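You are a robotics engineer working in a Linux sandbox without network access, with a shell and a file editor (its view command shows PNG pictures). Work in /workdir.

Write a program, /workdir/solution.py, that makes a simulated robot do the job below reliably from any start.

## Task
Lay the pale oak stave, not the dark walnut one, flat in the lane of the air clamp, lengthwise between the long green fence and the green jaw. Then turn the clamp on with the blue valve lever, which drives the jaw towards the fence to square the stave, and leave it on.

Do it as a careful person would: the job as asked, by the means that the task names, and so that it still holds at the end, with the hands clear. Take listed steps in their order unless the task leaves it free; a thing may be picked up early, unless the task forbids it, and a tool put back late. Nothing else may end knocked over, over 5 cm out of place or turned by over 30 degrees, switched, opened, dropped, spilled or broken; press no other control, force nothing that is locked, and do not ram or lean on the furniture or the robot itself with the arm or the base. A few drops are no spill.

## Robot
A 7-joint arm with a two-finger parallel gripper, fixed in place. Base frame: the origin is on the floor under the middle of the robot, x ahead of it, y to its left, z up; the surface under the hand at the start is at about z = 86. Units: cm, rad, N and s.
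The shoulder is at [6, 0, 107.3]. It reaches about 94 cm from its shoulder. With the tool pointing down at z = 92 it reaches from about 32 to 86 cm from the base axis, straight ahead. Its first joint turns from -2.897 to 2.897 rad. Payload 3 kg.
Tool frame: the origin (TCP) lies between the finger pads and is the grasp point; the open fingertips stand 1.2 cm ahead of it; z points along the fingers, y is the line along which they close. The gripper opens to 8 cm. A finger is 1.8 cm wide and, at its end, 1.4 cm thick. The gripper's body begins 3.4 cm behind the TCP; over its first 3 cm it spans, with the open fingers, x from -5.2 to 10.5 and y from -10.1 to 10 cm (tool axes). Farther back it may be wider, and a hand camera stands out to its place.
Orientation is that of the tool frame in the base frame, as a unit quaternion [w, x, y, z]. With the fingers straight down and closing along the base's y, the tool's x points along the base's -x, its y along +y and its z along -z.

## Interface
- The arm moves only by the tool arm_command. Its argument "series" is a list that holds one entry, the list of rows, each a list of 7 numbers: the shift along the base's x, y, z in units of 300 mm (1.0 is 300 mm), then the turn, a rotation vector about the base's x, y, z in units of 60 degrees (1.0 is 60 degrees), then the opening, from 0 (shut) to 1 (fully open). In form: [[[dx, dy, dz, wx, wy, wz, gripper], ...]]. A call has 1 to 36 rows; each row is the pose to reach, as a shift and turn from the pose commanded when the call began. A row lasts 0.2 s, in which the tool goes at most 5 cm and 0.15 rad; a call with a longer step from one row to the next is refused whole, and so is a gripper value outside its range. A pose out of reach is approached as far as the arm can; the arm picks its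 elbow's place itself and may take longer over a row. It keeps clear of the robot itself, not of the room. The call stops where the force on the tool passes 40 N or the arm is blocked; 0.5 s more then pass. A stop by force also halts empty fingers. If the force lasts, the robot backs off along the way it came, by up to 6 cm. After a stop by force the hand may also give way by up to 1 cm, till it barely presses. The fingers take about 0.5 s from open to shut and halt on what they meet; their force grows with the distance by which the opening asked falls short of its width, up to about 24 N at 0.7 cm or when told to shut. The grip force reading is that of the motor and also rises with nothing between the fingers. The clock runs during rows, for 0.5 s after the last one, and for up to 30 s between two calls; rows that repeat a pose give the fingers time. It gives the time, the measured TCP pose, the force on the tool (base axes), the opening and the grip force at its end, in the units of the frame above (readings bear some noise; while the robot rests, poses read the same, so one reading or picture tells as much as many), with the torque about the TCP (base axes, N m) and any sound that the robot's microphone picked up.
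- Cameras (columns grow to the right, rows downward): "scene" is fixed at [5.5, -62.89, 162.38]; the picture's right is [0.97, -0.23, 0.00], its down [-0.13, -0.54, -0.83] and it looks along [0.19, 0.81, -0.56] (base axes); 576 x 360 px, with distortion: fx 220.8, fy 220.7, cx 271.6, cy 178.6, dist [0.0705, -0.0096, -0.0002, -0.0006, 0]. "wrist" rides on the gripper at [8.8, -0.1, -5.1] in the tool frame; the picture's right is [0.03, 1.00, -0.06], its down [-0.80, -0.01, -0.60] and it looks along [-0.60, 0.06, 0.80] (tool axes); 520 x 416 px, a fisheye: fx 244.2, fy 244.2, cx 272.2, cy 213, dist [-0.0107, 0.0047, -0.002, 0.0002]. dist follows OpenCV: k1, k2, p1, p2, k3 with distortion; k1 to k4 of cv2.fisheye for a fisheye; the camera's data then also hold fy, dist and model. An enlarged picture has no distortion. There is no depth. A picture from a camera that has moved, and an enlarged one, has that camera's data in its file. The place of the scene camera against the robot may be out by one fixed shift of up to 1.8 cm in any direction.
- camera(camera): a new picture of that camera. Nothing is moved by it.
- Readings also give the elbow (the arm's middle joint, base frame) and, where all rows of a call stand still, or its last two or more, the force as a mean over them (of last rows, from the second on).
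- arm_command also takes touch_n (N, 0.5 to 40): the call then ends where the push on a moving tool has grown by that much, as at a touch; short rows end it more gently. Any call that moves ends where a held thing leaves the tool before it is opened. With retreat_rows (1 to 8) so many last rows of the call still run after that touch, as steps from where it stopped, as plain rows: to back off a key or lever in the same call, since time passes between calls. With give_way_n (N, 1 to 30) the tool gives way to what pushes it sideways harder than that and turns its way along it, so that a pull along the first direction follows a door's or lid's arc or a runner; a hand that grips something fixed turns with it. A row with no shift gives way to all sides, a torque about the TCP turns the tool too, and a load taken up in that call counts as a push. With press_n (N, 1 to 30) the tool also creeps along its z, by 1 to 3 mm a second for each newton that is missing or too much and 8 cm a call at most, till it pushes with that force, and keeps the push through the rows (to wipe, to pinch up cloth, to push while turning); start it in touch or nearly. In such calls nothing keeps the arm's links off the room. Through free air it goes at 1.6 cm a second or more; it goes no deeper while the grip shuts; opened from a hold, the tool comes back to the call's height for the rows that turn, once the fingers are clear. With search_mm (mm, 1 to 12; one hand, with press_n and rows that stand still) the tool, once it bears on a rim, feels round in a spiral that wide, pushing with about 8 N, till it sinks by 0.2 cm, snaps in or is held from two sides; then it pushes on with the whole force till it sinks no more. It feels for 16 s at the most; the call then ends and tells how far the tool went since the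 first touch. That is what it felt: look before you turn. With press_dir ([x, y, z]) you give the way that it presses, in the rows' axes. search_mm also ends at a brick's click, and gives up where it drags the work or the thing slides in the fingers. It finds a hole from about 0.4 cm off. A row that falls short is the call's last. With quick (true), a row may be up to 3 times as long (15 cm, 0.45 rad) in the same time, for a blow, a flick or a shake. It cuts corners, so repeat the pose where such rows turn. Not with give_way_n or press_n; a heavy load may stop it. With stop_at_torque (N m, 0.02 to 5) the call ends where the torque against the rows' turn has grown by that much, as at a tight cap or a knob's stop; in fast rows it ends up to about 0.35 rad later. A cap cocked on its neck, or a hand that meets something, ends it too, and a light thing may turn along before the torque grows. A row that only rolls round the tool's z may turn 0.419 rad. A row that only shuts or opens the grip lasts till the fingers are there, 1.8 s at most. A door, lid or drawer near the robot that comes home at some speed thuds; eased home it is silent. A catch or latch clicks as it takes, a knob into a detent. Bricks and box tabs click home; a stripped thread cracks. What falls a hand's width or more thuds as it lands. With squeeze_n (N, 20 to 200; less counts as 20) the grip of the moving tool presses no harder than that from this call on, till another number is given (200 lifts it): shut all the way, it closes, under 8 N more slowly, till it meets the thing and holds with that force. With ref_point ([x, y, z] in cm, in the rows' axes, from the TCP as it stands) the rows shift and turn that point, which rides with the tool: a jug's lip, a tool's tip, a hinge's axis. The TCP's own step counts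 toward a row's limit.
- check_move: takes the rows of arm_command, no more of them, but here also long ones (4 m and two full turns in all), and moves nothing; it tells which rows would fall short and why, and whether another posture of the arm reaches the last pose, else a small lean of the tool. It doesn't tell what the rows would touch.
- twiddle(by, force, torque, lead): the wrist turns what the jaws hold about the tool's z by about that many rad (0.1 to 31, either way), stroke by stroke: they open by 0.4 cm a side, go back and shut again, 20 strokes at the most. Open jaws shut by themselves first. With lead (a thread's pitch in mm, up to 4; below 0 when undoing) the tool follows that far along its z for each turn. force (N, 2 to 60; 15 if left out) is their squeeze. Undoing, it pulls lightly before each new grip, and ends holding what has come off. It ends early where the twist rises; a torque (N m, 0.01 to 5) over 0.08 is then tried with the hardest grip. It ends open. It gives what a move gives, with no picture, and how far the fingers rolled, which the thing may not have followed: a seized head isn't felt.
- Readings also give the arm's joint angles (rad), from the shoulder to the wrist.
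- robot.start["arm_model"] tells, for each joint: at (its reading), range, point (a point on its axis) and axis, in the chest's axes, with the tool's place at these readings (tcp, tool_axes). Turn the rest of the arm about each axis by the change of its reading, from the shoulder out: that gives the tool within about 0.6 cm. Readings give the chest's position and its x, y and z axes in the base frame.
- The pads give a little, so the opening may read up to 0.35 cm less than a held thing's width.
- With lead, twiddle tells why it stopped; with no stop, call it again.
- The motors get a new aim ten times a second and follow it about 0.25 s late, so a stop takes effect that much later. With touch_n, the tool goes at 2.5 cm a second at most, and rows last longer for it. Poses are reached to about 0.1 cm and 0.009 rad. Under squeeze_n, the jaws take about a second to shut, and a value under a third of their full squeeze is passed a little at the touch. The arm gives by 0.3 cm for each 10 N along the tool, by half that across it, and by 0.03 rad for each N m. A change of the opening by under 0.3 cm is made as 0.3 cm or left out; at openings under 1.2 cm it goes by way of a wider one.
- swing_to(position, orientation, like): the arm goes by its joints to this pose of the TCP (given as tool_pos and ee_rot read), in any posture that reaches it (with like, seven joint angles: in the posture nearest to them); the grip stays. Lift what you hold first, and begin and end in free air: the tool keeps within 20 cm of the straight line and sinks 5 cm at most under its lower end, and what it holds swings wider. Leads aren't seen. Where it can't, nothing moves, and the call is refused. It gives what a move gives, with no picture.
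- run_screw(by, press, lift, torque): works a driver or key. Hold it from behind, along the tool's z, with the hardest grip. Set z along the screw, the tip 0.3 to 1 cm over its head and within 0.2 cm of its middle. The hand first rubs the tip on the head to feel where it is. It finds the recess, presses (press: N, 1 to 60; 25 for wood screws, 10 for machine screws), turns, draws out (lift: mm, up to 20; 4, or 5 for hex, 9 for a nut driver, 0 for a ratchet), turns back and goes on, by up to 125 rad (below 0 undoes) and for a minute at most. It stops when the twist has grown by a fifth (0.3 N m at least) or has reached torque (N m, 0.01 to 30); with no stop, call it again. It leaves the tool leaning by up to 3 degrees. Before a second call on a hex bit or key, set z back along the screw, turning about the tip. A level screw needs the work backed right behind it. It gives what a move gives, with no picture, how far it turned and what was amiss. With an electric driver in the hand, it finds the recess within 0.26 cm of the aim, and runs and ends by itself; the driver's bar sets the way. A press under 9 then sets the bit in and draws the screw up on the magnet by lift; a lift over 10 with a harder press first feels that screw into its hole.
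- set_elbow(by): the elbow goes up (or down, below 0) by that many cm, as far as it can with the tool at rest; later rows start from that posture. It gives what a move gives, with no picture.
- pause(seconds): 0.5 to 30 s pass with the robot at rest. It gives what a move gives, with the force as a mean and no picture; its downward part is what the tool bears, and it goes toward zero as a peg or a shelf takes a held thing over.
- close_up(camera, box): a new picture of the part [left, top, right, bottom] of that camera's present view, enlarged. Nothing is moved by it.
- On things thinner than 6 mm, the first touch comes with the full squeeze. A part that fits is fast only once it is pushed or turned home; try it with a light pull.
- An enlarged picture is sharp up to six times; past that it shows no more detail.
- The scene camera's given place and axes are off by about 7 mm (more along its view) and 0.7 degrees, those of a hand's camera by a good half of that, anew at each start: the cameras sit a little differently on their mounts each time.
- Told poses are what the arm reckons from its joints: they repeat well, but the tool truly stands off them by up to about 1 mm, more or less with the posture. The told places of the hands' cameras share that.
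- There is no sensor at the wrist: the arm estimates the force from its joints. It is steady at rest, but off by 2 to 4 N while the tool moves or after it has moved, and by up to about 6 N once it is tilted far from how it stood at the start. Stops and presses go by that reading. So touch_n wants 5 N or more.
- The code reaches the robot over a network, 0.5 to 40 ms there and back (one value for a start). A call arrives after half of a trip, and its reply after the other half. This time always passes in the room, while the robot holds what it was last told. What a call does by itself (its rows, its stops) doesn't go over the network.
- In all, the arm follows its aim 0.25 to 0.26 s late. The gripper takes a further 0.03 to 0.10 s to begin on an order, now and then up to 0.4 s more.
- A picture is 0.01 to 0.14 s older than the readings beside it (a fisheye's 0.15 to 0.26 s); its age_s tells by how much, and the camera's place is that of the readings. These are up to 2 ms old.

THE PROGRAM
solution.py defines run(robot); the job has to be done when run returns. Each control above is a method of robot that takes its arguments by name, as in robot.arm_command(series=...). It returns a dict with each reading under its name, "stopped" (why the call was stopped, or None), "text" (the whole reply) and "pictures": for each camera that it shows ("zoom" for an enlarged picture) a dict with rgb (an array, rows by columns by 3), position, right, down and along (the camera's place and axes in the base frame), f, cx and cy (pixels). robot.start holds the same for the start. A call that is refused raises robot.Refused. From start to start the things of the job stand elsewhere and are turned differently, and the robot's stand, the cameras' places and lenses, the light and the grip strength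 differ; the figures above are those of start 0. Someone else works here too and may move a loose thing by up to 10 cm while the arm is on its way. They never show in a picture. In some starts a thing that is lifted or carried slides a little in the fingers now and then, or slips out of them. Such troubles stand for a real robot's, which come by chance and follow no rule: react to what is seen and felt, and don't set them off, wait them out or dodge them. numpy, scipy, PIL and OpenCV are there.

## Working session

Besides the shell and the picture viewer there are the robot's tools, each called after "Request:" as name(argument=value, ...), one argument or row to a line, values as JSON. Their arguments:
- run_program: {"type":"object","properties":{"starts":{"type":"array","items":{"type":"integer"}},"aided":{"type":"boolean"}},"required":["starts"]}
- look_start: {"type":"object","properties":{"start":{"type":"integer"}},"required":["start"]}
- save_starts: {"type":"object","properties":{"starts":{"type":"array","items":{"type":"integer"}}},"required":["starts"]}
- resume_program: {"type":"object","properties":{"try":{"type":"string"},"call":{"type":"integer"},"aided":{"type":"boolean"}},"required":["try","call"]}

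Start 0 reads:
t: 0.0
tool_pos: [37.35, 23.95, 131.94]
ee_rot: [0.001, -0.001, 1.0, -0.001]
force: [0.0, 0.0, 0.0]
torque: [0.0, 0.0, 0.0]
finger_gap: 8.0
finger_force: 0.1
joint angles: [0.513, -0.452, 0.099, 1.887, 0.042, 1.705, 0.606]
elbow: [-0.0, -2.4, 139.28]
chest position: [-0.02, -0.0, 107.29]
chest axes: [[1.0, 0.0, 0.0], [0.0, 1.0, 0.0], [0.0, 0.0, 1.0]]
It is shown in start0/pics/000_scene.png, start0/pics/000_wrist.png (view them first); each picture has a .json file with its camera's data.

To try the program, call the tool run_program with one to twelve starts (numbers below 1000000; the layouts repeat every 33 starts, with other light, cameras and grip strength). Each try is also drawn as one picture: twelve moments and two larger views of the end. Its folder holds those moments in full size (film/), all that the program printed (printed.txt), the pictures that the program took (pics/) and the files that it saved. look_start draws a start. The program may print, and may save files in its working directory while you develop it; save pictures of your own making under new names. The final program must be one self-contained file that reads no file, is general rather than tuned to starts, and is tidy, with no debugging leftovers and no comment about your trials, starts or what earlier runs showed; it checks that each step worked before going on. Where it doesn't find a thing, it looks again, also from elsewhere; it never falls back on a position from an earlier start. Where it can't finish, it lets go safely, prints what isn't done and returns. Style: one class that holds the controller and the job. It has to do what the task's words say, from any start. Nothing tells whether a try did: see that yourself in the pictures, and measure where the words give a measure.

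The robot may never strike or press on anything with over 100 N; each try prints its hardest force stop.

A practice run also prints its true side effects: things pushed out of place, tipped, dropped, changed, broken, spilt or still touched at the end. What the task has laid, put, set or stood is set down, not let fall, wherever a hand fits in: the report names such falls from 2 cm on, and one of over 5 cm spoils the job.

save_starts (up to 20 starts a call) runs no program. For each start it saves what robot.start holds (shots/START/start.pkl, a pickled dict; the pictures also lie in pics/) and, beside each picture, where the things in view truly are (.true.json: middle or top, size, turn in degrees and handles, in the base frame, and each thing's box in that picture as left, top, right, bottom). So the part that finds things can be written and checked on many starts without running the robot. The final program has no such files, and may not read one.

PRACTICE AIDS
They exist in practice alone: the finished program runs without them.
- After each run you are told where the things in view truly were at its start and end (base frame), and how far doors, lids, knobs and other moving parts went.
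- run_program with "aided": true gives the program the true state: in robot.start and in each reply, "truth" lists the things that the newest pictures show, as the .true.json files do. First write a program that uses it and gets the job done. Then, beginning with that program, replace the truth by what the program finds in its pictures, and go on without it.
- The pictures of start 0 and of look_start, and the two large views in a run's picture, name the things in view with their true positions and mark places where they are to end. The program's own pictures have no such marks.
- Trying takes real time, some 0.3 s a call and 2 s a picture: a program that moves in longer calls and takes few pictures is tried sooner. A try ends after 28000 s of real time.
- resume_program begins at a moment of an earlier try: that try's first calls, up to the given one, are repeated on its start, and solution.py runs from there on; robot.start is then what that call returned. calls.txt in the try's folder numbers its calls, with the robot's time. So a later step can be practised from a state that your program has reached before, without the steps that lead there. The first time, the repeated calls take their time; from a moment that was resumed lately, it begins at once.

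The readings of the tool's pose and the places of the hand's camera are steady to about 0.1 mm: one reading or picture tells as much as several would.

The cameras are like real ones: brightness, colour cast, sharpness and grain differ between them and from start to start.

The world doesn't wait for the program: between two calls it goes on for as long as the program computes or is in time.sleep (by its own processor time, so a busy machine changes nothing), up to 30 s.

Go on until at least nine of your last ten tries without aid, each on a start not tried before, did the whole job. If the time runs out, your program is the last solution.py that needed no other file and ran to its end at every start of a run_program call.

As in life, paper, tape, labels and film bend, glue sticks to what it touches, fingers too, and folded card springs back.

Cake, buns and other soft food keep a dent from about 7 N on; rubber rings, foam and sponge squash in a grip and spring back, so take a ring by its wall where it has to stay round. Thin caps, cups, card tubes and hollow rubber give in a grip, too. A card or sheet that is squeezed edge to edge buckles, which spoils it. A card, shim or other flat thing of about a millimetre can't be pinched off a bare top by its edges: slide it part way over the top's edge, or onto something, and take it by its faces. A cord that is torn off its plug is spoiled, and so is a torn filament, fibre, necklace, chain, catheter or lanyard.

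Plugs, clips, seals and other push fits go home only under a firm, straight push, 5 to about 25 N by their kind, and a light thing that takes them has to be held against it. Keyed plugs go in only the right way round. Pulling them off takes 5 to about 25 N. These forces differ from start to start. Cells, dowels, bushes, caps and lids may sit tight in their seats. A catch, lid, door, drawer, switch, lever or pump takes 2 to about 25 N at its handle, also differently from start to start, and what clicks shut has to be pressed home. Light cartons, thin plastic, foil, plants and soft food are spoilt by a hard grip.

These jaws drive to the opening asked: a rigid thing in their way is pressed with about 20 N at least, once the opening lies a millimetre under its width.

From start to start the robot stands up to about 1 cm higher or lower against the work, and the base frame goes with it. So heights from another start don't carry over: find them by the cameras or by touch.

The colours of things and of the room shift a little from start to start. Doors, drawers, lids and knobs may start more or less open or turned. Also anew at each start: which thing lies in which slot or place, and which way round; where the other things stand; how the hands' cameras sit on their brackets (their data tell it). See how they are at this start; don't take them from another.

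```bash
cd /workdir; ls -laR . | head -50; cat start0/pics/*.json
```

```text
.:
total 16
drwxr-xr-x  4 agent agent 4096 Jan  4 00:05 .
drwxr-xr-x 22 root  root  4096 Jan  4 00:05 ..
drwxr-xr-x  2 agent agent 4096 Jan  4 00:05 pics
drwxr-xr-x  3 agent agent 4096 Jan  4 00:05 start0

./pics:
total 8
drwxr-xr-x 2 agent agent 4096 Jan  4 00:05 .
drwxr-xr-x 4 agent agent 4096 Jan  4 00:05 ..

./start0:
total 12
drwxr-xr-x 3 agent agent 4096 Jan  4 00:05 .
drwxr-xr-x 4 agent agent 4096 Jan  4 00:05 ..
drwxr-xr-x 2 agent agent 4096 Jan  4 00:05 pics

./start0/pics:
total 588
drwxr-xr-x 2 agent agent   4096 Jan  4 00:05 .
drwxr-xr-x 3 agent agent   4096 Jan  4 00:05 ..
-rw-r--r-- 1 agent agent    275 Jan  1  1970 000_scene.json
-rw-r--r-- 1 agent agent 327455 Jan  1  1970 000_scene.png
-rw-r--r-- 1 agent agent    272 Jan  1  1970 000_wrist.json
-rw-r--r-- 1 agent agent 255127 Jan  1  1970 000_wrist.png
{"position": [5.5, -62.89, 162.38], "right": [0.9731, -0.2302, 0.0], "down": [-0.1288, -0.5443, -0.8289], "along": [0.1909, 0.8067, -0.5593], "f": 220.8, "cx": 271.6, "cy": 178.6, "fy": 220.7, "dist": [0.0705, -0.0096, -0.0002, -0.0006, 0], "model": "radial", "age_s": 0.098}{"position": [28.44, 23.84, 137.11], "right": [-0.0361, 0.9979, 0.0544], "down": [0.796, -0.0042, 0.6053], "along": [0.6042, 0.0651, -0.7941], "f": 244.2, "cx": 272.2, "cy": 213.0, "fy": 244.2, "dist": [-0.0107, 0.0047, -0.002, 0.0002], "model": "fisheye", "age_s": 0.181}
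```

View /workdir/start0/pics/000_scene.png

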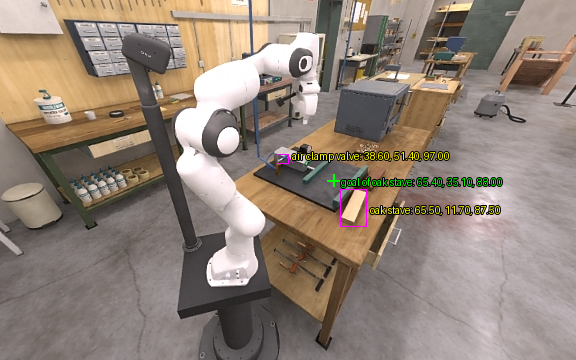

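View /workdir/start0/pics/000_wrist.png

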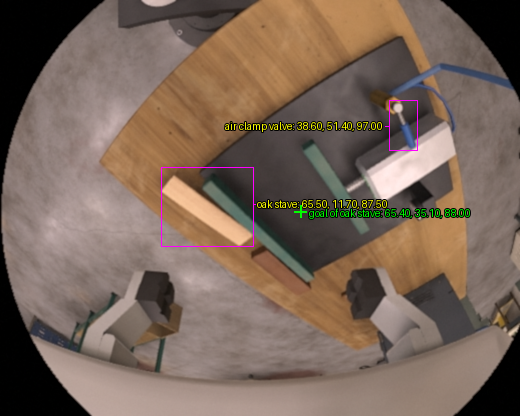

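Request:
save_starts(
  starts=[0,1,2,3,4,5,6,7,8,9,10,11,12,13,14,15,16,17,18,19],
)

```text
shots/0: start.pkl, pics/000_scene.true.json, pics/000_wrist.true.json
shots/1: start.pkl, pics/000_scene.true.json, pics/000_wrist.true.json
shots/2: start.pkl, pics/000_scene.true.json, pics/000_wrist.true.json
shots/3: start.pkl, pics/000_scene.true.json, pics/000_wrist.true.json
shots/4: start.pkl, pics/000_scene.true.json, pics/000_wrist.true.json
shots/5: start.pkl, pics/000_scene.true.json, pics/000_wrist.true.json
shots/6: start.pkl, pics/000_scene.true.json, pics/000_wrist.true.json
shots/7: start.pkl, pics/000_scene.true.json, pics/000_wrist.true.json
shots/8: start.pkl, pics/000_scene.true.json, pics/000_wrist.true.json
shots/9: start.pkl, pics/000_scene.true.json, pics/000_wrist.true.json
shots/10: start.pkl, pics/000_scene.true.json, pics/000_wrist.true.json
shots/11: start.pkl, pics/000_scene.true.json, pics/000_wrist.true.json
shots/12: start.pkl, pics/000_scene.true.json, pics/000_wrist.true.json
shots/13: start.pkl, pics/000_scene.true.json, pics/000_wrist.true.json
shots/14: start.pkl, pics/000_scene.true.json, pics/000_wrist.true.json
shots/15: start.pkl, pics/000_scene.true.json, pics/000_wrist.true.json
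shots/16: start.pkl, pics/000_scene.true.json, pics/000_wrist.true.json
shots/17: start.pkl, pics/000_scene.true.json, pics/000_wrist.true.json
shots/18: start.pkl, pics/000_scene.true.json, pics/000_wrist.true.json
shots/19: start.pkl, pics/000_scene.true.json, pics/000_wrist.true.json
```

Request:
look_start(
  start=1,
)

```text
t: 0.0
tool_pos: [17.93, 53.02, 125.52]
ee_rot: [0.0, 0.0, 1.0, 0.0]
force: [0.0, 0.0, 0.0]
torque: [0.0, 0.0, 0.0]
finger_gap: 8.01
finger_force: 0.0
joint angles: [1.323, -0.042, 0.026, 1.646, 0.002, 1.538, 1.347]
elbow: [7.5, 6.7, 139.2]
chest position: [-0.01, -0.01, 107.29]
chest axes: [[1.0, 0.0, 0.0], [0.0, 1.0, 0.0], [0.0, 0.0, 1.0]]
pictures: runs/002_start1/pics/000_scene.png, runs/002_start1/pics/000_wrist.png
```

```bash
cd /workdir; ls -R shots/0; cat shots/0/pics/*.true.json; echo; python3 -c "
import pickle
d=pickle.load(open('shots/0/start.pkl','rb'))
for k,v in d.items():
    if k=='pictures':
        for c,p in v.items():
            print(c,{a:(b if a!='rgb' else b.shape) for a,b in p.items()})
    else: print(k,v)
"; nproc; python3 -c "import cv2,scipy,numpy;print(cv2.__version__,scipy.__version__,numpy.__version__)"; pip list 2>/dev/null
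```

```text
shots/0:
pics
start.pkl

shots/0/pics:
000_scene.json
000_scene.png
000_scene.true.json
000_wrist.json
000_wrist.png
000_wrist.true.json
{"time_s": 0.0, "things": [{"name": "oak stave", "centre": [65.5, 11.7, 87.5], "size": [26.0, 6.0, 3.0], "yaw": 45.0, "tilt": 0, "foot_top_z": [86.0, 89.0], "box": [340, 189, 366, 226]}, {"name": "air clamp bed", "top": [65.4, 35.1, 88.0], "size": [40.0, 18.0], "yaw": 39.0}, {"name": "air clamp valve", "centre": [38.6, 51.4, 97.0], "handles": [[40.4, 52.9, 97.0]], "moves": "turns", "axis": [0.0, 0.0, 1.0], "pivot": [35.2, 48.7, 97.0], "now": 0.0, "shut_open": [0.0, 90.0], "box": [277, 154, 288, 163]}]}{"time_s": 0.0, "things": [{"name": "oak stave", "centre": [65.5, 11.7, 87.5], "size": [26.0, 6.0, 3.0], "yaw": 45.0, "tilt": 0, "foot_top_z": [86.0, 89.0], "box": [161, 167, 253, 246]}, {"name": "air clamp bed", "top": [65.4, 35.1, 88.0], "size": [40.0, 18.0], "yaw": 39.0}, {"name": "air clamp valve", "centre": [38.6, 51.4, 97.0], "handles": [[40.4, 52.9, 97.0]], "moves": "turns", "axis": [0.0, 0.0, 1.0], "pivot": [35.2, 48.7, 97.0], "now": 0.0, "shut_open": [0.0, 90.0], "box": [389, 100, 417, 150]}]}
stopped None
text t: 0.0
tool_pos: [37.35, 23.95, 131.94]
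ee_rot: [0.001, -0.001, 1.0, -0.001]
force: [0.0, 0.0, 0.0]
torque: [0.0, 0.0, 0.0]
finger_gap: 8.0
finger_force: 0.1
joint angles: [0.513, -0.452, 0.099, 1.887, 0.042, 1.705, 0.606]
elbow: [-0.0, -2.4, 139.28]
chest position: [-0.02, -0.0, 107.29]
chest axes: [[1.0, 0.0, 0.0], [0.0, 1.0, 0.0], [0.0, 0.0, 1.0]]
t 0.0
tool_pos [37.35, 23.95, 131.94]
ee_rot [0.001, -0.001, 1.0, -0.001]
force [0.0, 0.0, 0.0]
torque [0.0, 0.0, 0.0]
finger_gap 8.0
finger_force 0.1
joint angles [0.513, -0.452, 0.099, 1.887, 0.042, 1.705, 0.606]
elbow [-0.0, -2.4, 139.28]
chest position [-0.02, -0.0, 107.29]
chest axes [[1.0, 0.0, 0.0], [0.0, 1.0, 0.0], [0.0, 0.0, 1.0]]
scene {'position': array([  5.5 , -62.89, 162.38]), 'right': array([ 0.9731, -0.2302,  0.    ]), 'down': array([-0.1288, -0.5443, -0.8289]), 'along': array([ 0.1909,  0.8067, -0.5593]), 'f': 220.8, 'cx': 271.6, 'cy': 178.6, 'fy': 220.7, 'dist': array([ 0.0705, -0.0096, -0.0002, -0.0006,  0.    ]), 'model': 'radial', 'age_s': 0.098, 'rgb': (360, 576, 3)}
wrist {'position': array([ 28.44,  23.84, 137.11]), 'right': array([-0.0361,  0.9979,  0.0544]), 'down': array([ 0.796 , -0.0042,  0.6053]), 'along': array([ 0.6042,  0.0651, -0.7941]), 'f': 244.2, 'cx': 272.2, 'cy': 213.0, 'fy': 244.2, 'dist': array([-0.0107,  0.0047, -0.002 ,  0.0002]), 'model': 'fisheye', 'age_s': 0.181, 'rgb': (416, 520, 3)}
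arm_model {'at': [0.51295, -0.45256, 0.09913, 1.88635, 0.04206, 1.70554, 0.60545], 'range': [[-2.86234, 2.86234], [-1.72788, 1.72788], [-2.86234, 2.86234], [0.10472, 3.03687], [-2.86234, 2.86234], [-0.57596, 3.12414], [-3.64774, 2.07694]], 'point': [[6.0, 0.0, 0.0], [6.0, 0.0, 0.0], [-6.04, -6.78, 28.42], [-0.01, -2.45, 32.01], [30.1, 18.96, 45.34], [30.1, 18.96, 45.34], [37.34, 23.97, 34.65]], 'axis': [[0.0, 0.0, 1.0], [-0.4908, 0.8713, 0.0], [-0.381, -0.2146, 0.8993], [-0.566, 0.8233, -0.0433], [0.8132, 0.5662, 0.1346], [-0.5712, 0.8208, -0.0016], [0.0012, -0.0011, -1.0]], 'slides': [False, False, False, False, False, False, False], 'tcp': [37.35, 23.96, 24.65], 'tool_axes': [[-1.0, -0.0025, -0.0011], [-0.0025, 1.0, -0.0011], [0.0012, -0.0011, -1.0]]}
2
4.12.0 1.16.1 2.3.5
```

Request:
save_starts(
  starts=[20,21,22,23,24,25,26,27,28,29,30,31,32],
)

```text
shots/20: start.pkl, pics/000_scene.true.json, pics/000_wrist.true.json
shots/21: start.pkl, pics/000_scene.true.json, pics/000_wrist.true.json
shots/22: start.pkl, pics/000_scene.true.json, pics/000_wrist.true.json
shots/23: start.pkl, pics/000_scene.true.json, pics/000_wrist.true.json
shots/24: start.pkl, pics/000_scene.true.json, pics/000_wrist.true.json
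shots/25: start.pkl, pics/000_scene.true.json, pics/000_wrist.true.json
shots/26: start.pkl, pics/000_scene.true.json, pics/000_wrist.true.json
shots/27: start.pkl, pics/000_scene.true.json, pics/000_wrist.true.json
shots/28: start.pkl, pics/000_scene.true.json, pics/000_wrist.true.json
shots/29: start.pkl, pics/000_scene.true.json, pics/000_wrist.true.json
shots/30: start.pkl, pics/000_scene.true.json, pics/000_wrist.true.json
shots/31: start.pkl, pics/000_scene.true.json, pics/000_wrist.true.json
shots/32: start.pkl, pics/000_scene.true.json, pics/000_wrist.true.json
```

```bash
cd /workdir; python3 -c "
import pickle,json
for s in range(33):
    d=pickle.load(open(f'shots/{s}/start.pkl','rb'))
    th={}
    for c in ['scene','wrist']:
        for t in json.load(open(f'shots/{s}/pics/000_{c}.true.json'))['things']: th[t['name']]=t
    print(s,d['tool_pos'],d['ee_rot'],'scene',d['pictures']['scene']['position'])
    for n,t in th.items():
        print('    ',{k:v for k,v in t.items() if k not in('box','moves','tilt')})
"
python3 -c "
import cv2,numpy as np
for c in ['wrist','scene']:
  for k in range(3):
    ims=[cv2.imread(f'shots/{s}/pics/000_{c}.png') for s in range(k*12,min(33,k*12+12))]
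    for i,im in enumerate(ims): cv2.putText(im,str(k*12+i),(5,25),0,0.8,(0,255,255),2)
    while len(ims)<12: ims.append(ims[0]*0)
    cv2.imwrite(f'pics/m_{c}{k}.png',np.vstack([np.hstack(ims[r*4:r*4+4]) for r in range(3)]))
"
```

```text
0 [37.35, 23.95, 131.94] [0.001, -0.001, 1.0, -0.001] scene [  5.5  -62.89 162.38]
     {'name': 'oak stave', 'centre': [65.5, 11.7, 87.5], 'size': [26.0, 6.0, 3.0], 'yaw': 45.0, 'foot_top_z': [86.0, 89.0]}
     {'name': 'air clamp bed', 'top': [65.4, 35.1, 88.0], 'size': [40.0, 18.0], 'yaw': 39.0}
     {'name': 'air clamp valve', 'centre': [38.6, 51.4, 97.0], 'handles': [[40.4, 52.9, 97.0]], 'axis': [0.0, 0.0, 1.0], 'pivot': [35.2, 48.7, 97.0], 'now': 0.0, 'shut_open': [0.0, 90.0]}
1 [17.93, 53.02, 125.52] [0.0, 0.0, 1.0, 0.0] scene [ 39.3   64.89 160.55]
     {'name': 'oak stave', 'centre': [71.1, 21.0, 86.8], 'size': [26.0, 6.0, 3.0], 'yaw': -117.0, 'foot_top_z': [85.3, 88.3]}
     {'name': 'air clamp bed', 'top': [62.7, 46.2, 87.3], 'size': [40.0, 18.0], 'yaw': 46.0}
     {'name': 'air clamp valve', 'centre': [34.2, 59.2, 96.3], 'handles': [[35.8, 60.8, 96.3]], 'axis': [0.0, 0.0, 1.0], 'pivot': [31.2, 56.0, 96.3], 'now': 0.0, 'shut_open': [0.0, 90.0]}
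2 [47.15, 13.18, 133.49] [0.0, 0.0, 1.0, 0.0] scene [  6.89 -63.48 163.43]
     {'name': 'oak stave', 'centre': [62.6, 22.1, 88.1], 'size': [26.0, 6.0, 3.0], 'yaw': 49.0, 'foot_top_z': [86.6, 89.6]}
     {'name': 'air clamp bed', 'top': [60.1, 47.2, 88.6], 'size': [40.0, 18.0], 'yaw': 44.0}
     {'name': 'air clamp valve', 'centre': [31.9, 60.8, 97.6], 'handles': [[33.5, 62.4, 97.6]], 'axis': [0.0, 0.0, 1.0], 'pivot': [28.7, 57.8, 97.6], 'now': 0.0, 'shut_open': [0.0, 90.0]}
3 [37.2, 9.39, 128.46] [0.0, 0.0, 1.0, -0.001] scene [  6.15  63.83 160.79]
     {'name': 'oak stave', 'centre': [63.5, 21.7, 86.5], 'size': [26.0, 6.0, 3.0], 'yaw': 13.0, 'foot_top_z': [85.0, 88.0]}
     {'name': 'air clamp bed', 'top': [60.2, 49.0, 87.0], 'size': [40.0, 18.0], 'yaw': 46.0}
     {'name': 'air clamp valve', 'centre': [31.7, 62.1, 96.0], 'handles': [[33.3, 63.7, 96.0]], 'axis': [0.0, 0.0, 1.0], 'pivot': [28.6, 58.9, 96.0], 'now': 0.0, 'shut_open': [0.0, 90.0]}
4 [15.19, 38.68, 123.85] [0.0, 0.001, 1.0, 0.0] scene [ 40.27 -47.91 163.16]
     {'name': 'oak stave', 'centre': [68.8, 14.6, 88.4], 'size': [26.0, 6.0, 3.0], 'yaw': 47.0, 'foot_top_z': [86.9, 89.9]}
     {'name': 'air clamp bed', 'top': [65.7, 40.7, 88.9], 'size': [40.0, 18.0], 'yaw': 43.0}
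     {'name': 'air clamp valve', 'centre': [37.7, 54.8, 97.9], 'handles': [[39.4, 56.4, 97.9]], 'axis': [0.0, 0.0, 1.0], 'pivot': [34.5, 51.8, 97.9], 'now': 0.0, 'shut_open': [0.0, 90.0]}
5 [19.36, 34.64, 128.14] [-0.001, 0.0, 1.0, 0.0] scene [  5.01  63.82 160.68]
     {'name': 'oak stave', 'centre': [59.1, 29.9, 86.7], 'size': [26.0, 6.0, 3.0], 'yaw': 55.0, 'foot_top_z': [85.2, 88.2]}
     {'name': 'air clamp bed', 'top': [56.4, 52.9, 87.2], 'size': [40.0, 18.0], 'yaw': 50.0}
     {'name': 'air clamp valve', 'centre': [26.9, 63.5, 96.2], 'handles': [[28.4, 65.2, 96.2]], 'axis': [0.0, 0.0, 1.0], 'pivot': [24.1, 60.1, 96.2], 'now': 0.0, 'shut_open': [0.0, 90.0]}
6 [45.79, 20.03, 121.92] [0.0, 0.0, 1.0, 0.0] scene [ 21.27 -48.66 161.09]
     {'name': 'oak stave', 'centre': [71.0, 16.9, 86.9], 'size': [26.0, 6.0, 3.0], 'yaw': -162.0, 'foot_top_z': [85.4, 88.4]}
     {'name': 'air clamp bed', 'top': [67.4, 42.6, 87.4], 'size': [40.0, 18.0], 'yaw': 41.0}
     {'name': 'air clamp valve', 'centre': [39.9, 57.8, 96.4], 'handles': [[41.7, 59.3, 96.4]], 'axis': [0.0, 0.0, 1.0], 'pivot': [36.6, 54.9, 96.4], 'now': 0.0, 'shut_open': [0.0, 90.0]}
7 [40.16, 27.11, 124.38] [0.0, 0.0, 1.0, 0.0] scene [  6.85  50.33 146.67]
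     {'name': 'oak stave', 'centre': [66.5, 24.8, 88.2], 'size': [26.0, 6.0, 3.0], 'yaw': 45.0, 'foot_top_z': [86.7, 89.7]}
     {'name': 'air clamp bed', 'top': [65.5, 45.9, 88.7], 'size': [40.0, 18.0], 'yaw': 43.0}
     {'name': 'air clamp valve', 'centre': [37.7, 60.3, 97.7], 'handles': [[39.3, 61.8, 97.7]], 'axis': [0.0, 0.0, 1.0], 'pivot': [34.4, 57.3, 97.7], 'now': 0.0, 'shut_open': [0.0, 90.0]}
8 [28.61, 24.17, 129.06] [0.0, 0.0, 1.0, -0.001] scene [  4.91 -62.62 163.06]
     {'name': 'oak stave', 'centre': [67.1, 20.7, 87.8], 'size': [26.0, 6.0, 3.0], 'yaw': 43.0, 'foot_top_z': [86.3, 89.3]}
     {'name': 'air clamp bed', 'top': [66.5, 41.9, 88.4], 'size': [40.0, 18.0], 'yaw': 43.0}
     {'name': 'air clamp valve', 'centre': [38.6, 56.0, 97.3], 'handles': [[40.2, 57.6, 97.3]], 'axis': [0.0, 0.0, 1.0], 'pivot': [35.4, 53.0, 97.3], 'now': 0.0, 'shut_open': [0.0, 90.0]}
9 [13.73, 46.59, 131.97] [0.0, 0.001, 1.0, 0.001] scene [ 39.55  63.54 160.99]
     {'name': 'oak stave', 'centre': [63.4, 22.8, 86.8], 'size': [26.0, 6.0, 3.0], 'yaw': 57.0, 'foot_top_z': [85.3, 88.3]}
     {'name': 'air clamp bed', 'top': [59.1, 45.7, 87.3], 'size': [40.0, 18.0], 'yaw': 51.0}
     {'name': 'air clamp valve', 'centre': [29.6, 56.2, 96.3], 'handles': [[31.0, 58.0, 96.3]], 'axis': [0.0, 0.0, 1.0], 'pivot': [26.8, 52.9, 96.3], 'now': 0.0, 'shut_open': [0.0, 90.0]}
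10 [22.29, 43.1, 124.44] [0.0, 0.0, 1.0, 0.0] scene [ 40.56  63.72 161.83]
     {'name': 'oak stave', 'centre': [69.6, 8.5, 87.7], 'size': [26.0, 6.0, 3.0], 'yaw': -119.0, 'foot_top_z': [86.2, 89.2]}
     {'name': 'air clamp bed', 'top': [68.7, 34.3, 88.2], 'size': [40.0, 18.0], 'yaw': 39.0}
     {'name': 'air clamp valve', 'centre': [41.8, 50.3, 97.2], 'handles': [[43.5, 51.8, 97.2]], 'axis': [0.0, 0.0, 1.0], 'pivot': [38.4, 47.6, 97.2], 'now': 0.0, 'shut_open': [0.0, 90.0]}
11 [12.79, 50.44, 129.06] [0.0, 0.0, 1.0, 0.0] scene [ 39.29 -47.71 162.11]
     {'name': 'oak stave', 'centre': [64.3, 28.8, 86.9], 'size': [26.0, 6.0, 3.0], 'yaw': 52.0, 'foot_top_z': [85.4, 88.4]}
     {'name': 'air clamp bed', 'top': [61.8, 50.6, 87.4], 'size': [40.0, 18.0], 'yaw': 50.0}
     {'name': 'air clamp valve', 'centre': [32.5, 61.5, 96.4], 'handles': [[33.9, 63.2, 96.4]], 'axis': [0.0, 0.0, 1.0], 'pivot': [29.6, 58.2, 96.4], 'now': 0.0, 'shut_open': [0.0, 90.0]}
12 [26.77, 28.03, 124.93] [0.0, 0.0, 1.0, 0.0] scene [ 21.25 -63.03 163.07]
     {'name': 'oak stave', 'centre': [72.3, 15.4, 88.3], 'size': [26.0, 6.0, 3.0], 'yaw': 39.0, 'foot_top_z': [86.8, 89.8]}
     {'name': 'air clamp bed', 'top': [68.6, 40.6, 88.8], 'size': [40.0, 18.0], 'yaw': 43.0}
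     {'name': 'air clamp valve', 'centre': [40.8, 55.2, 97.8], 'handles': [[42.5, 56.7, 97.8]], 'axis': [0.0, 0.0, 1.0], 'pivot': [37.6, 52.2, 97.8], 'now': 0.0, 'shut_open': [0.0, 90.0]}
13 [22.63, 39.0, 122.38] [-0.001, 0.001, 1.0, 0.0] scene [ 22.57 -63.18 161.96]
     {'name': 'oak stave', 'centre': [73.8, 13.1, 87.4], 'size': [26.0, 6.0, 3.0], 'yaw': 45.0, 'foot_top_z': [85.9, 88.9]}
     {'name': 'air clamp bed', 'top': [70.2, 39.9, 88.0], 'size': [40.0, 18.0], 'yaw': 42.0}
     {'name': 'air clamp valve', 'centre': [42.7, 54.9, 97.0], 'handles': [[44.4, 56.4, 97.0]], 'axis': [0.0, 0.0, 1.0], 'pivot': [39.4, 52.0, 97.0], 'now': 0.0, 'shut_open': [0.0, 90.0]}
14 [45.96, 19.62, 124.99] [0.0, -0.001, 1.0, 0.0] scene [  6.85 -49.11 162.43]
     {'name': 'oak stave', 'centre': [70.9, 13.0, 87.8], 'size': [26.0, 6.0, 3.0], 'yaw': 44.0, 'foot_top_z': [86.3, 89.3]}
     {'name': 'air clamp bed', 'top': [69.6, 39.9, 88.3], 'size': [40.0, 18.0], 'yaw': 40.0}
     {'name': 'air clamp valve', 'centre': [42.6, 55.9, 97.3], 'handles': [[44.4, 57.3, 97.3]], 'axis': [0.0, 0.0, 1.0], 'pivot': [39.3, 53.1, 97.3], 'now': 0.0, 'shut_open': [0.0, 90.0]}
15 [16.59, 37.83, 126.14] [0.0, 0.0, 1.0, 0.0] scene [ 39.43 -62.93 162.87]
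     {'name': 'oak stave', 'centre': [65.1, 22.9, 88.1], 'size': [26.0, 6.0, 3.0], 'yaw': 42.0, 'foot_top_z': [86.6, 89.6]}
     {'name': 'air clamp bed', 'top': [64.1, 45.3, 88.6], 'size': [40.0, 18.0], 'yaw': 42.0}
     {'name': 'air clamp valve', 'centre': [36.6, 60.3, 97.6], 'handles': [[38.3, 61.8, 97.6]], 'axis': [0.0, 0.0, 1.0], 'pivot': [33.3, 57.4, 97.6], 'now': 0.0, 'shut_open': [0.0, 90.0]}
16 [42.27, 29.36, 131.58] [0.0, 0.0, 1.0, 0.0] scene [ 23.78 -63.52 162.35]
     {'name': 'oak stave', 'centre': [61.9, 22.7, 87.3], 'size': [26.0, 6.0, 3.0], 'yaw': 54.0, 'foot_top_z': [85.8, 88.8]}
     {'name': 'air clamp bed', 'top': [56.6, 47.0, 87.8], 'size': [40.0, 18.0], 'yaw': 48.0}
     {'name': 'air clamp valve', 'centre': [27.6, 58.9, 96.8], 'handles': [[29.1, 60.6, 96.8]], 'axis': [0.0, 0.0, 1.0], 'pivot': [24.6, 55.6, 96.8], 'now': 0.0, 'shut_open': [0.0, 90.0]}
17 [21.42, 42.84, 130.07] [0.0, 0.0, 1.0, 0.0] scene [ 40.25 -47.73 161.55]
     {'name': 'oak stave', 'centre': [70.3, 14.3, 86.5], 'size': [26.0, 6.0, 3.0], 'yaw': 43.0, 'foot_top_z': [85.0, 88.0]}
     {'name': 'air clamp bed', 'top': [69.1, 37.3, 87.0], 'size': [40.0, 18.0], 'yaw': 41.0}
     {'name': 'air clamp valve', 'centre': [41.8, 52.7, 96.0], 'handles': [[43.5, 54.2, 96.0]], 'axis': [0.0, 0.0, 1.0], 'pivot': [38.5, 49.8, 96.0], 'now': 0.0, 'shut_open': [0.0, 90.0]}
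18 [27.24, 47.96, 131.54] [0.0, 0.0, 1.0, 0.0] scene [ 41.14 -63.01 145.58]
     {'name': 'oak stave', 'centre': [66.5, 21.9, 86.5], 'size': [26.0, 6.0, 3.0], 'yaw': 47.0, 'foot_top_z': [85.0, 88.0]}
     {'name': 'air clamp bed', 'top': [64.2, 44.3, 87.0], 'size': [40.0, 18.0], 'yaw': 46.0}
     {'name': 'air clamp valve', 'centre': [35.7, 57.4, 96.0], 'handles': [[37.3, 59.0, 96.0]], 'axis': [0.0, 0.0, 1.0], 'pivot': [32.7, 54.3, 96.0], 'now': 0.0, 'shut_open': [0.0, 90.0]}
19 [30.69, 38.59, 124.76] [0.0, 0.0, 1.0, 0.0] scene [  6.23  63.7  161.36]
     {'name': 'oak stave', 'centre': [61.1, 31.2, 87.0], 'size': [26.0, 6.0, 3.0], 'yaw': 57.0, 'foot_top_z': [85.5, 88.5]}
     {'name': 'air clamp bed', 'top': [57.6, 54.6, 87.5], 'size': [40.0, 18.0], 'yaw': 51.0}
     {'name': 'air clamp valve', 'centre': [28.0, 65.0, 96.5], 'handles': [[29.4, 66.8, 96.5]], 'axis': [0.0, 0.0, 1.0], 'pivot': [25.2, 61.6, 96.5], 'now': 0.0, 'shut_open': [0.0, 90.0]}
20 [22.37, 36.81, 132.38] [0.001, 0.0, 1.0, 0.001] scene [  5.6  -62.68 163.48]
     {'name': 'oak stave', 'centre': [71.8, 12.2, 88.2], 'size': [26.0, 6.0, 3.0], 'yaw': -130.0, 'foot_top_z': [86.7, 89.7]}
     {'name': 'air clamp bed', 'top': [67.2, 37.9, 88.7], 'size': [40.0, 18.0], 'yaw': 41.0}
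     {'name': 'air clamp valve', 'centre': [39.9, 53.3, 97.7], 'handles': [[41.6, 54.8, 97.7]], 'axis': [0.0, 0.0, 1.0], 'pivot': [36.6, 50.5, 97.7], 'now': 0.0, 'shut_open': [0.0, 90.0]}
21 [9.67, 44.63, 128.84] [0.0, -0.001, 1.0, 0.001] scene [ 39.5   64.45 161.24]
     {'name': 'oak stave', 'centre': [68.2, 27.1, 87.4], 'size': [26.0, 6.0, 3.0], 'yaw': 47.0, 'foot_top_z': [85.9, 88.9]}
     {'name': 'air clamp bed', 'top': [61.1, 52.0, 88.0], 'size': [40.0, 18.0], 'yaw': 49.0}
     {'name': 'air clamp valve', 'centre': [31.8, 63.2, 97.0], 'handles': [[33.3, 64.9, 97.0]], 'axis': [0.0, 0.0, 1.0], 'pivot': [28.9, 59.8, 97.0], 'now': 0.0, 'shut_open': [0.0, 90.0]}
22 [47.87, -3.84, 123.12] [0.0, 0.0, 1.0, -0.001] scene [  6.65 -48.52 145.71]
     {'name': 'oak stave', 'centre': [72.0, 12.9, 86.8], 'size': [26.0, 6.0, 3.0], 'yaw': 36.0, 'foot_top_z': [85.3, 88.3]}
     {'name': 'air clamp bed', 'top': [72.5, 37.0, 87.3], 'size': [40.0, 18.0], 'yaw': 39.0}
     {'name': 'air clamp valve', 'centre': [45.8, 53.4, 96.3], 'handles': [[47.6, 54.8, 96.3]], 'axis': [0.0, 0.0, 1.0], 'pivot': [42.4, 50.6, 96.3], 'now': 0.0, 'shut_open': [0.0, 90.0]}
23 [46.23, 14.74, 128.18] [0.0, 0.0, 1.0, 0.0] scene [ 22.48 -47.61 162.4 ]
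     {'name': 'oak stave', 'centre': [62.0, 24.3, 87.0], 'size': [26.0, 6.0, 3.0], 'yaw': 47.0, 'foot_top_z': [85.5, 88.5]}
     {'name': 'air clamp bed', 'top': [56.8, 49.3, 87.5], 'size': [40.0, 18.0], 'yaw': 48.0}
     {'name': 'air clamp valve', 'centre': [27.6, 60.9, 96.5], 'handles': [[29.1, 62.6, 96.5]], 'axis': [0.0, 0.0, 1.0], 'pivot': [24.7, 57.7, 96.5], 'now': 0.0, 'shut_open': [0.0, 90.0]}
24 [22.57, 42.56, 127.06] [0.0, 0.0, 1.0, 0.001] scene [ 21.57 -62.85 161.5 ]
     {'name': 'oak stave', 'centre': [62.8, 26.7, 86.6], 'size': [26.0, 6.0, 3.0], 'yaw': 48.0, 'foot_top_z': [85.1, 88.1]}
     {'name': 'air clamp bed', 'top': [62.2, 49.8, 87.1], 'size': [40.0, 18.0], 'yaw': 44.0}
     {'name': 'air clamp valve', 'centre': [34.1, 63.6, 96.1], 'handles': [[35.7, 65.2, 96.1]], 'axis': [0.0, 0.0, 1.0], 'pivot': [30.9, 60.5, 96.1], 'now': 0.0, 'shut_open': [0.0, 90.0]}
25 [42.17, 16.94, 127.3] [-0.001, 0.001, 1.0, 0.0] scene [ 23.23 -48.76 161.07]
     {'name': 'oak stave', 'centre': [59.6, -29.6, 86.7], 'size': [26.0, 6.0, 3.0], 'yaw': -4.0, 'foot_top_z': [85.2, 88.2]}
     {'name': 'air clamp bed', 'top': [76.1, -15.3, 87.2], 'size': [40.0, 18.0], 'yaw': -6.0}
     {'name': 'air clamp valve', 'centre': [68.4, 15.1, 96.2], 'handles': [[70.7, 14.9, 96.2]], 'axis': [0.0, 0.0, 1.0], 'pivot': [64.1, 15.6, 96.2], 'now': 0.0, 'shut_open': [0.0, 90.0]}
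26 [38.73, 34.74, 125.08] [0.0, 0.0, 1.0, 0.0] scene [  6.19 -48.04 162.69]
     {'name': 'oak stave', 'centre': [69.8, 16.5, 87.6], 'size': [26.0, 6.0, 3.0], 'yaw': 46.0, 'foot_top_z': [86.1, 89.1]}
     {'name': 'air clamp bed', 'top': [65.2, 46.4, 88.1], 'size': [40.0, 18.0], 'yaw': 44.0}
     {'name': 'air clamp valve', 'centre': [37.2, 60.5, 97.1], 'handles': [[38.8, 62.0, 97.1]], 'axis': [0.0, 0.0, 1.0], 'pivot': [34.0, 57.4, 97.1], 'now': 0.0, 'shut_open': [0.0, 90.0]}
     {'name': 'air clamp jaw', 'centre': [57.6, 54.4, 90.0], 'axis': [0.69, -0.72, 0.0], 'now': 0.0, 'shut_open': [0.0, 11.0]}
27 [38.07, -4.05, 125.96] [0.0, 0.0, 1.0, 0.001] scene [  5.59 -47.61 146.05]
     {'name': 'oak stave', 'centre': [68.0, 18.0, 86.6], 'size': [26.0, 6.0, 3.0], 'yaw': -157.0, 'foot_top_z': [85.1, 88.1]}
     {'name': 'air clamp bed', 'top': [67.6, 42.2, 87.1], 'size': [40.0, 18.0], 'yaw': 39.0}
     {'name': 'air clamp valve', 'centre': [40.8, 58.5, 96.1], 'handles': [[42.6, 59.9, 96.1]], 'axis': [0.0, 0.0, 1.0], 'pivot': [37.4, 55.8, 96.1], 'now': 0.0, 'shut_open': [0.0, 90.0]}
28 [19.25, 35.69, 131.5] [-0.001, 0.001, 1.0, 0.0] scene [ 40.2  -62.73 162.72]
     {'name': 'oak stave', 'centre': [66.4, 22.1, 87.7], 'size': [26.0, 6.0, 3.0], 'yaw': 46.0, 'foot_top_z': [86.2, 89.2]}
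     {'name': 'air clamp bed', 'top': [58.1, 48.4, 88.2], 'size': [40.0, 18.0], 'yaw': 49.0}
     {'name': 'air clamp valve', 'centre': [28.9, 59.8, 97.2], 'handles': [[30.4, 61.5, 97.2]], 'axis': [0.0, 0.0, 1.0], 'pivot': [26.0, 56.5, 97.2], 'now': 0.0, 'shut_open': [0.0, 90.0]}
29 [26.01, 39.49, 122.8] [0.0, 0.0, 1.0, 0.0] scene [  4.48 -62.87 162.82]
     {'name': 'oak stave', 'centre': [64.8, 23.6, 87.9], 'size': [26.0, 6.0, 3.0], 'yaw': 47.0, 'foot_top_z': [86.4, 89.4]}
     {'name': 'air clamp bed', 'top': [62.0, 46.6, 88.4], 'size': [40.0, 18.0], 'yaw': 48.0}
     {'name': 'air clamp valve', 'centre': [33.1, 58.6, 97.4], 'handles': [[34.6, 60.3, 97.4]], 'axis': [0.0, 0.0, 1.0], 'pivot': [30.1, 55.4, 97.4], 'now': 0.0, 'shut_open': [0.0, 90.0]}
30 [30.54, 37.98, 124.68] [0.0, 0.0, 1.0, 0.0] scene [  5.71 -47.84 162.78]
     {'name': 'oak stave', 'centre': [64.2, 22.7, 87.8], 'size': [26.0, 6.0, 3.0], 'yaw': 49.0, 'foot_top_z': [86.3, 89.3]}
     {'name': 'air clamp bed', 'top': [62.5, 45.2, 88.3], 'size': [40.0, 18.0], 'yaw': 47.0}
     {'name': 'air clamp valve', 'centre': [33.6, 57.5, 97.3], 'handles': [[35.2, 59.2, 97.3]], 'axis': [0.0, 0.0, 1.0], 'pivot': [30.6, 54.3, 97.3], 'now': 0.0, 'shut_open': [0.0, 90.0]}
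     {'name': 'air clamp jaw', 'centre': [54.4, 52.7, 90.1], 'axis': [0.73, -0.68, 0.0], 'now': 0.0, 'shut_open': [0.0, 11.0]}
31 [18.97, 52.68, 123.02] [0.0, 0.0, 1.0, 0.0] scene [ 39.67 -47.77 161.76]
     {'name': 'oak stave', 'centre': [67.1, 16.5, 86.8], 'size': [26.0, 6.0, 3.0], 'yaw': 44.0, 'foot_top_z': [85.3, 88.3]}
     {'name': 'air clamp bed', 'top': [67.5, 38.7, 87.3], 'size': [40.0, 18.0], 'yaw': 39.0}
     {'name': 'air clamp valve', 'centre': [40.7, 54.9, 96.3], 'handles': [[42.4, 56.3, 96.3]], 'axis': [0.0, 0.0, 1.0], 'pivot': [37.3, 52.1, 96.3], 'now': 0.0, 'shut_open': [0.0, 90.0]}
32 [50.03, 8.25, 127.78] [0.001, -0.001, 1.0, -0.001] scene [ 21.98 -62.91 161.57]
     {'name': 'oak stave', 'centre': [65.1, 18.2, 86.8], 'size': [26.0, 6.0, 3.0], 'yaw': 38.0, 'foot_top_z': [85.3, 88.3]}
     {'name': 'air clamp bed', 'top': [65.0, 39.8, 87.3], 'size': [40.0, 18.0], 'yaw': 41.0}
     {'name': 'air clamp valve', 'centre': [37.7, 55.3, 96.3], 'handles': [[39.4, 56.8, 96.3]], 'axis': [0.0, 0.0, 1.0], 'pivot': [34.4, 52.5, 96.3], 'now': 0.0, 'shut_open': [0.0, 90.0]}
```

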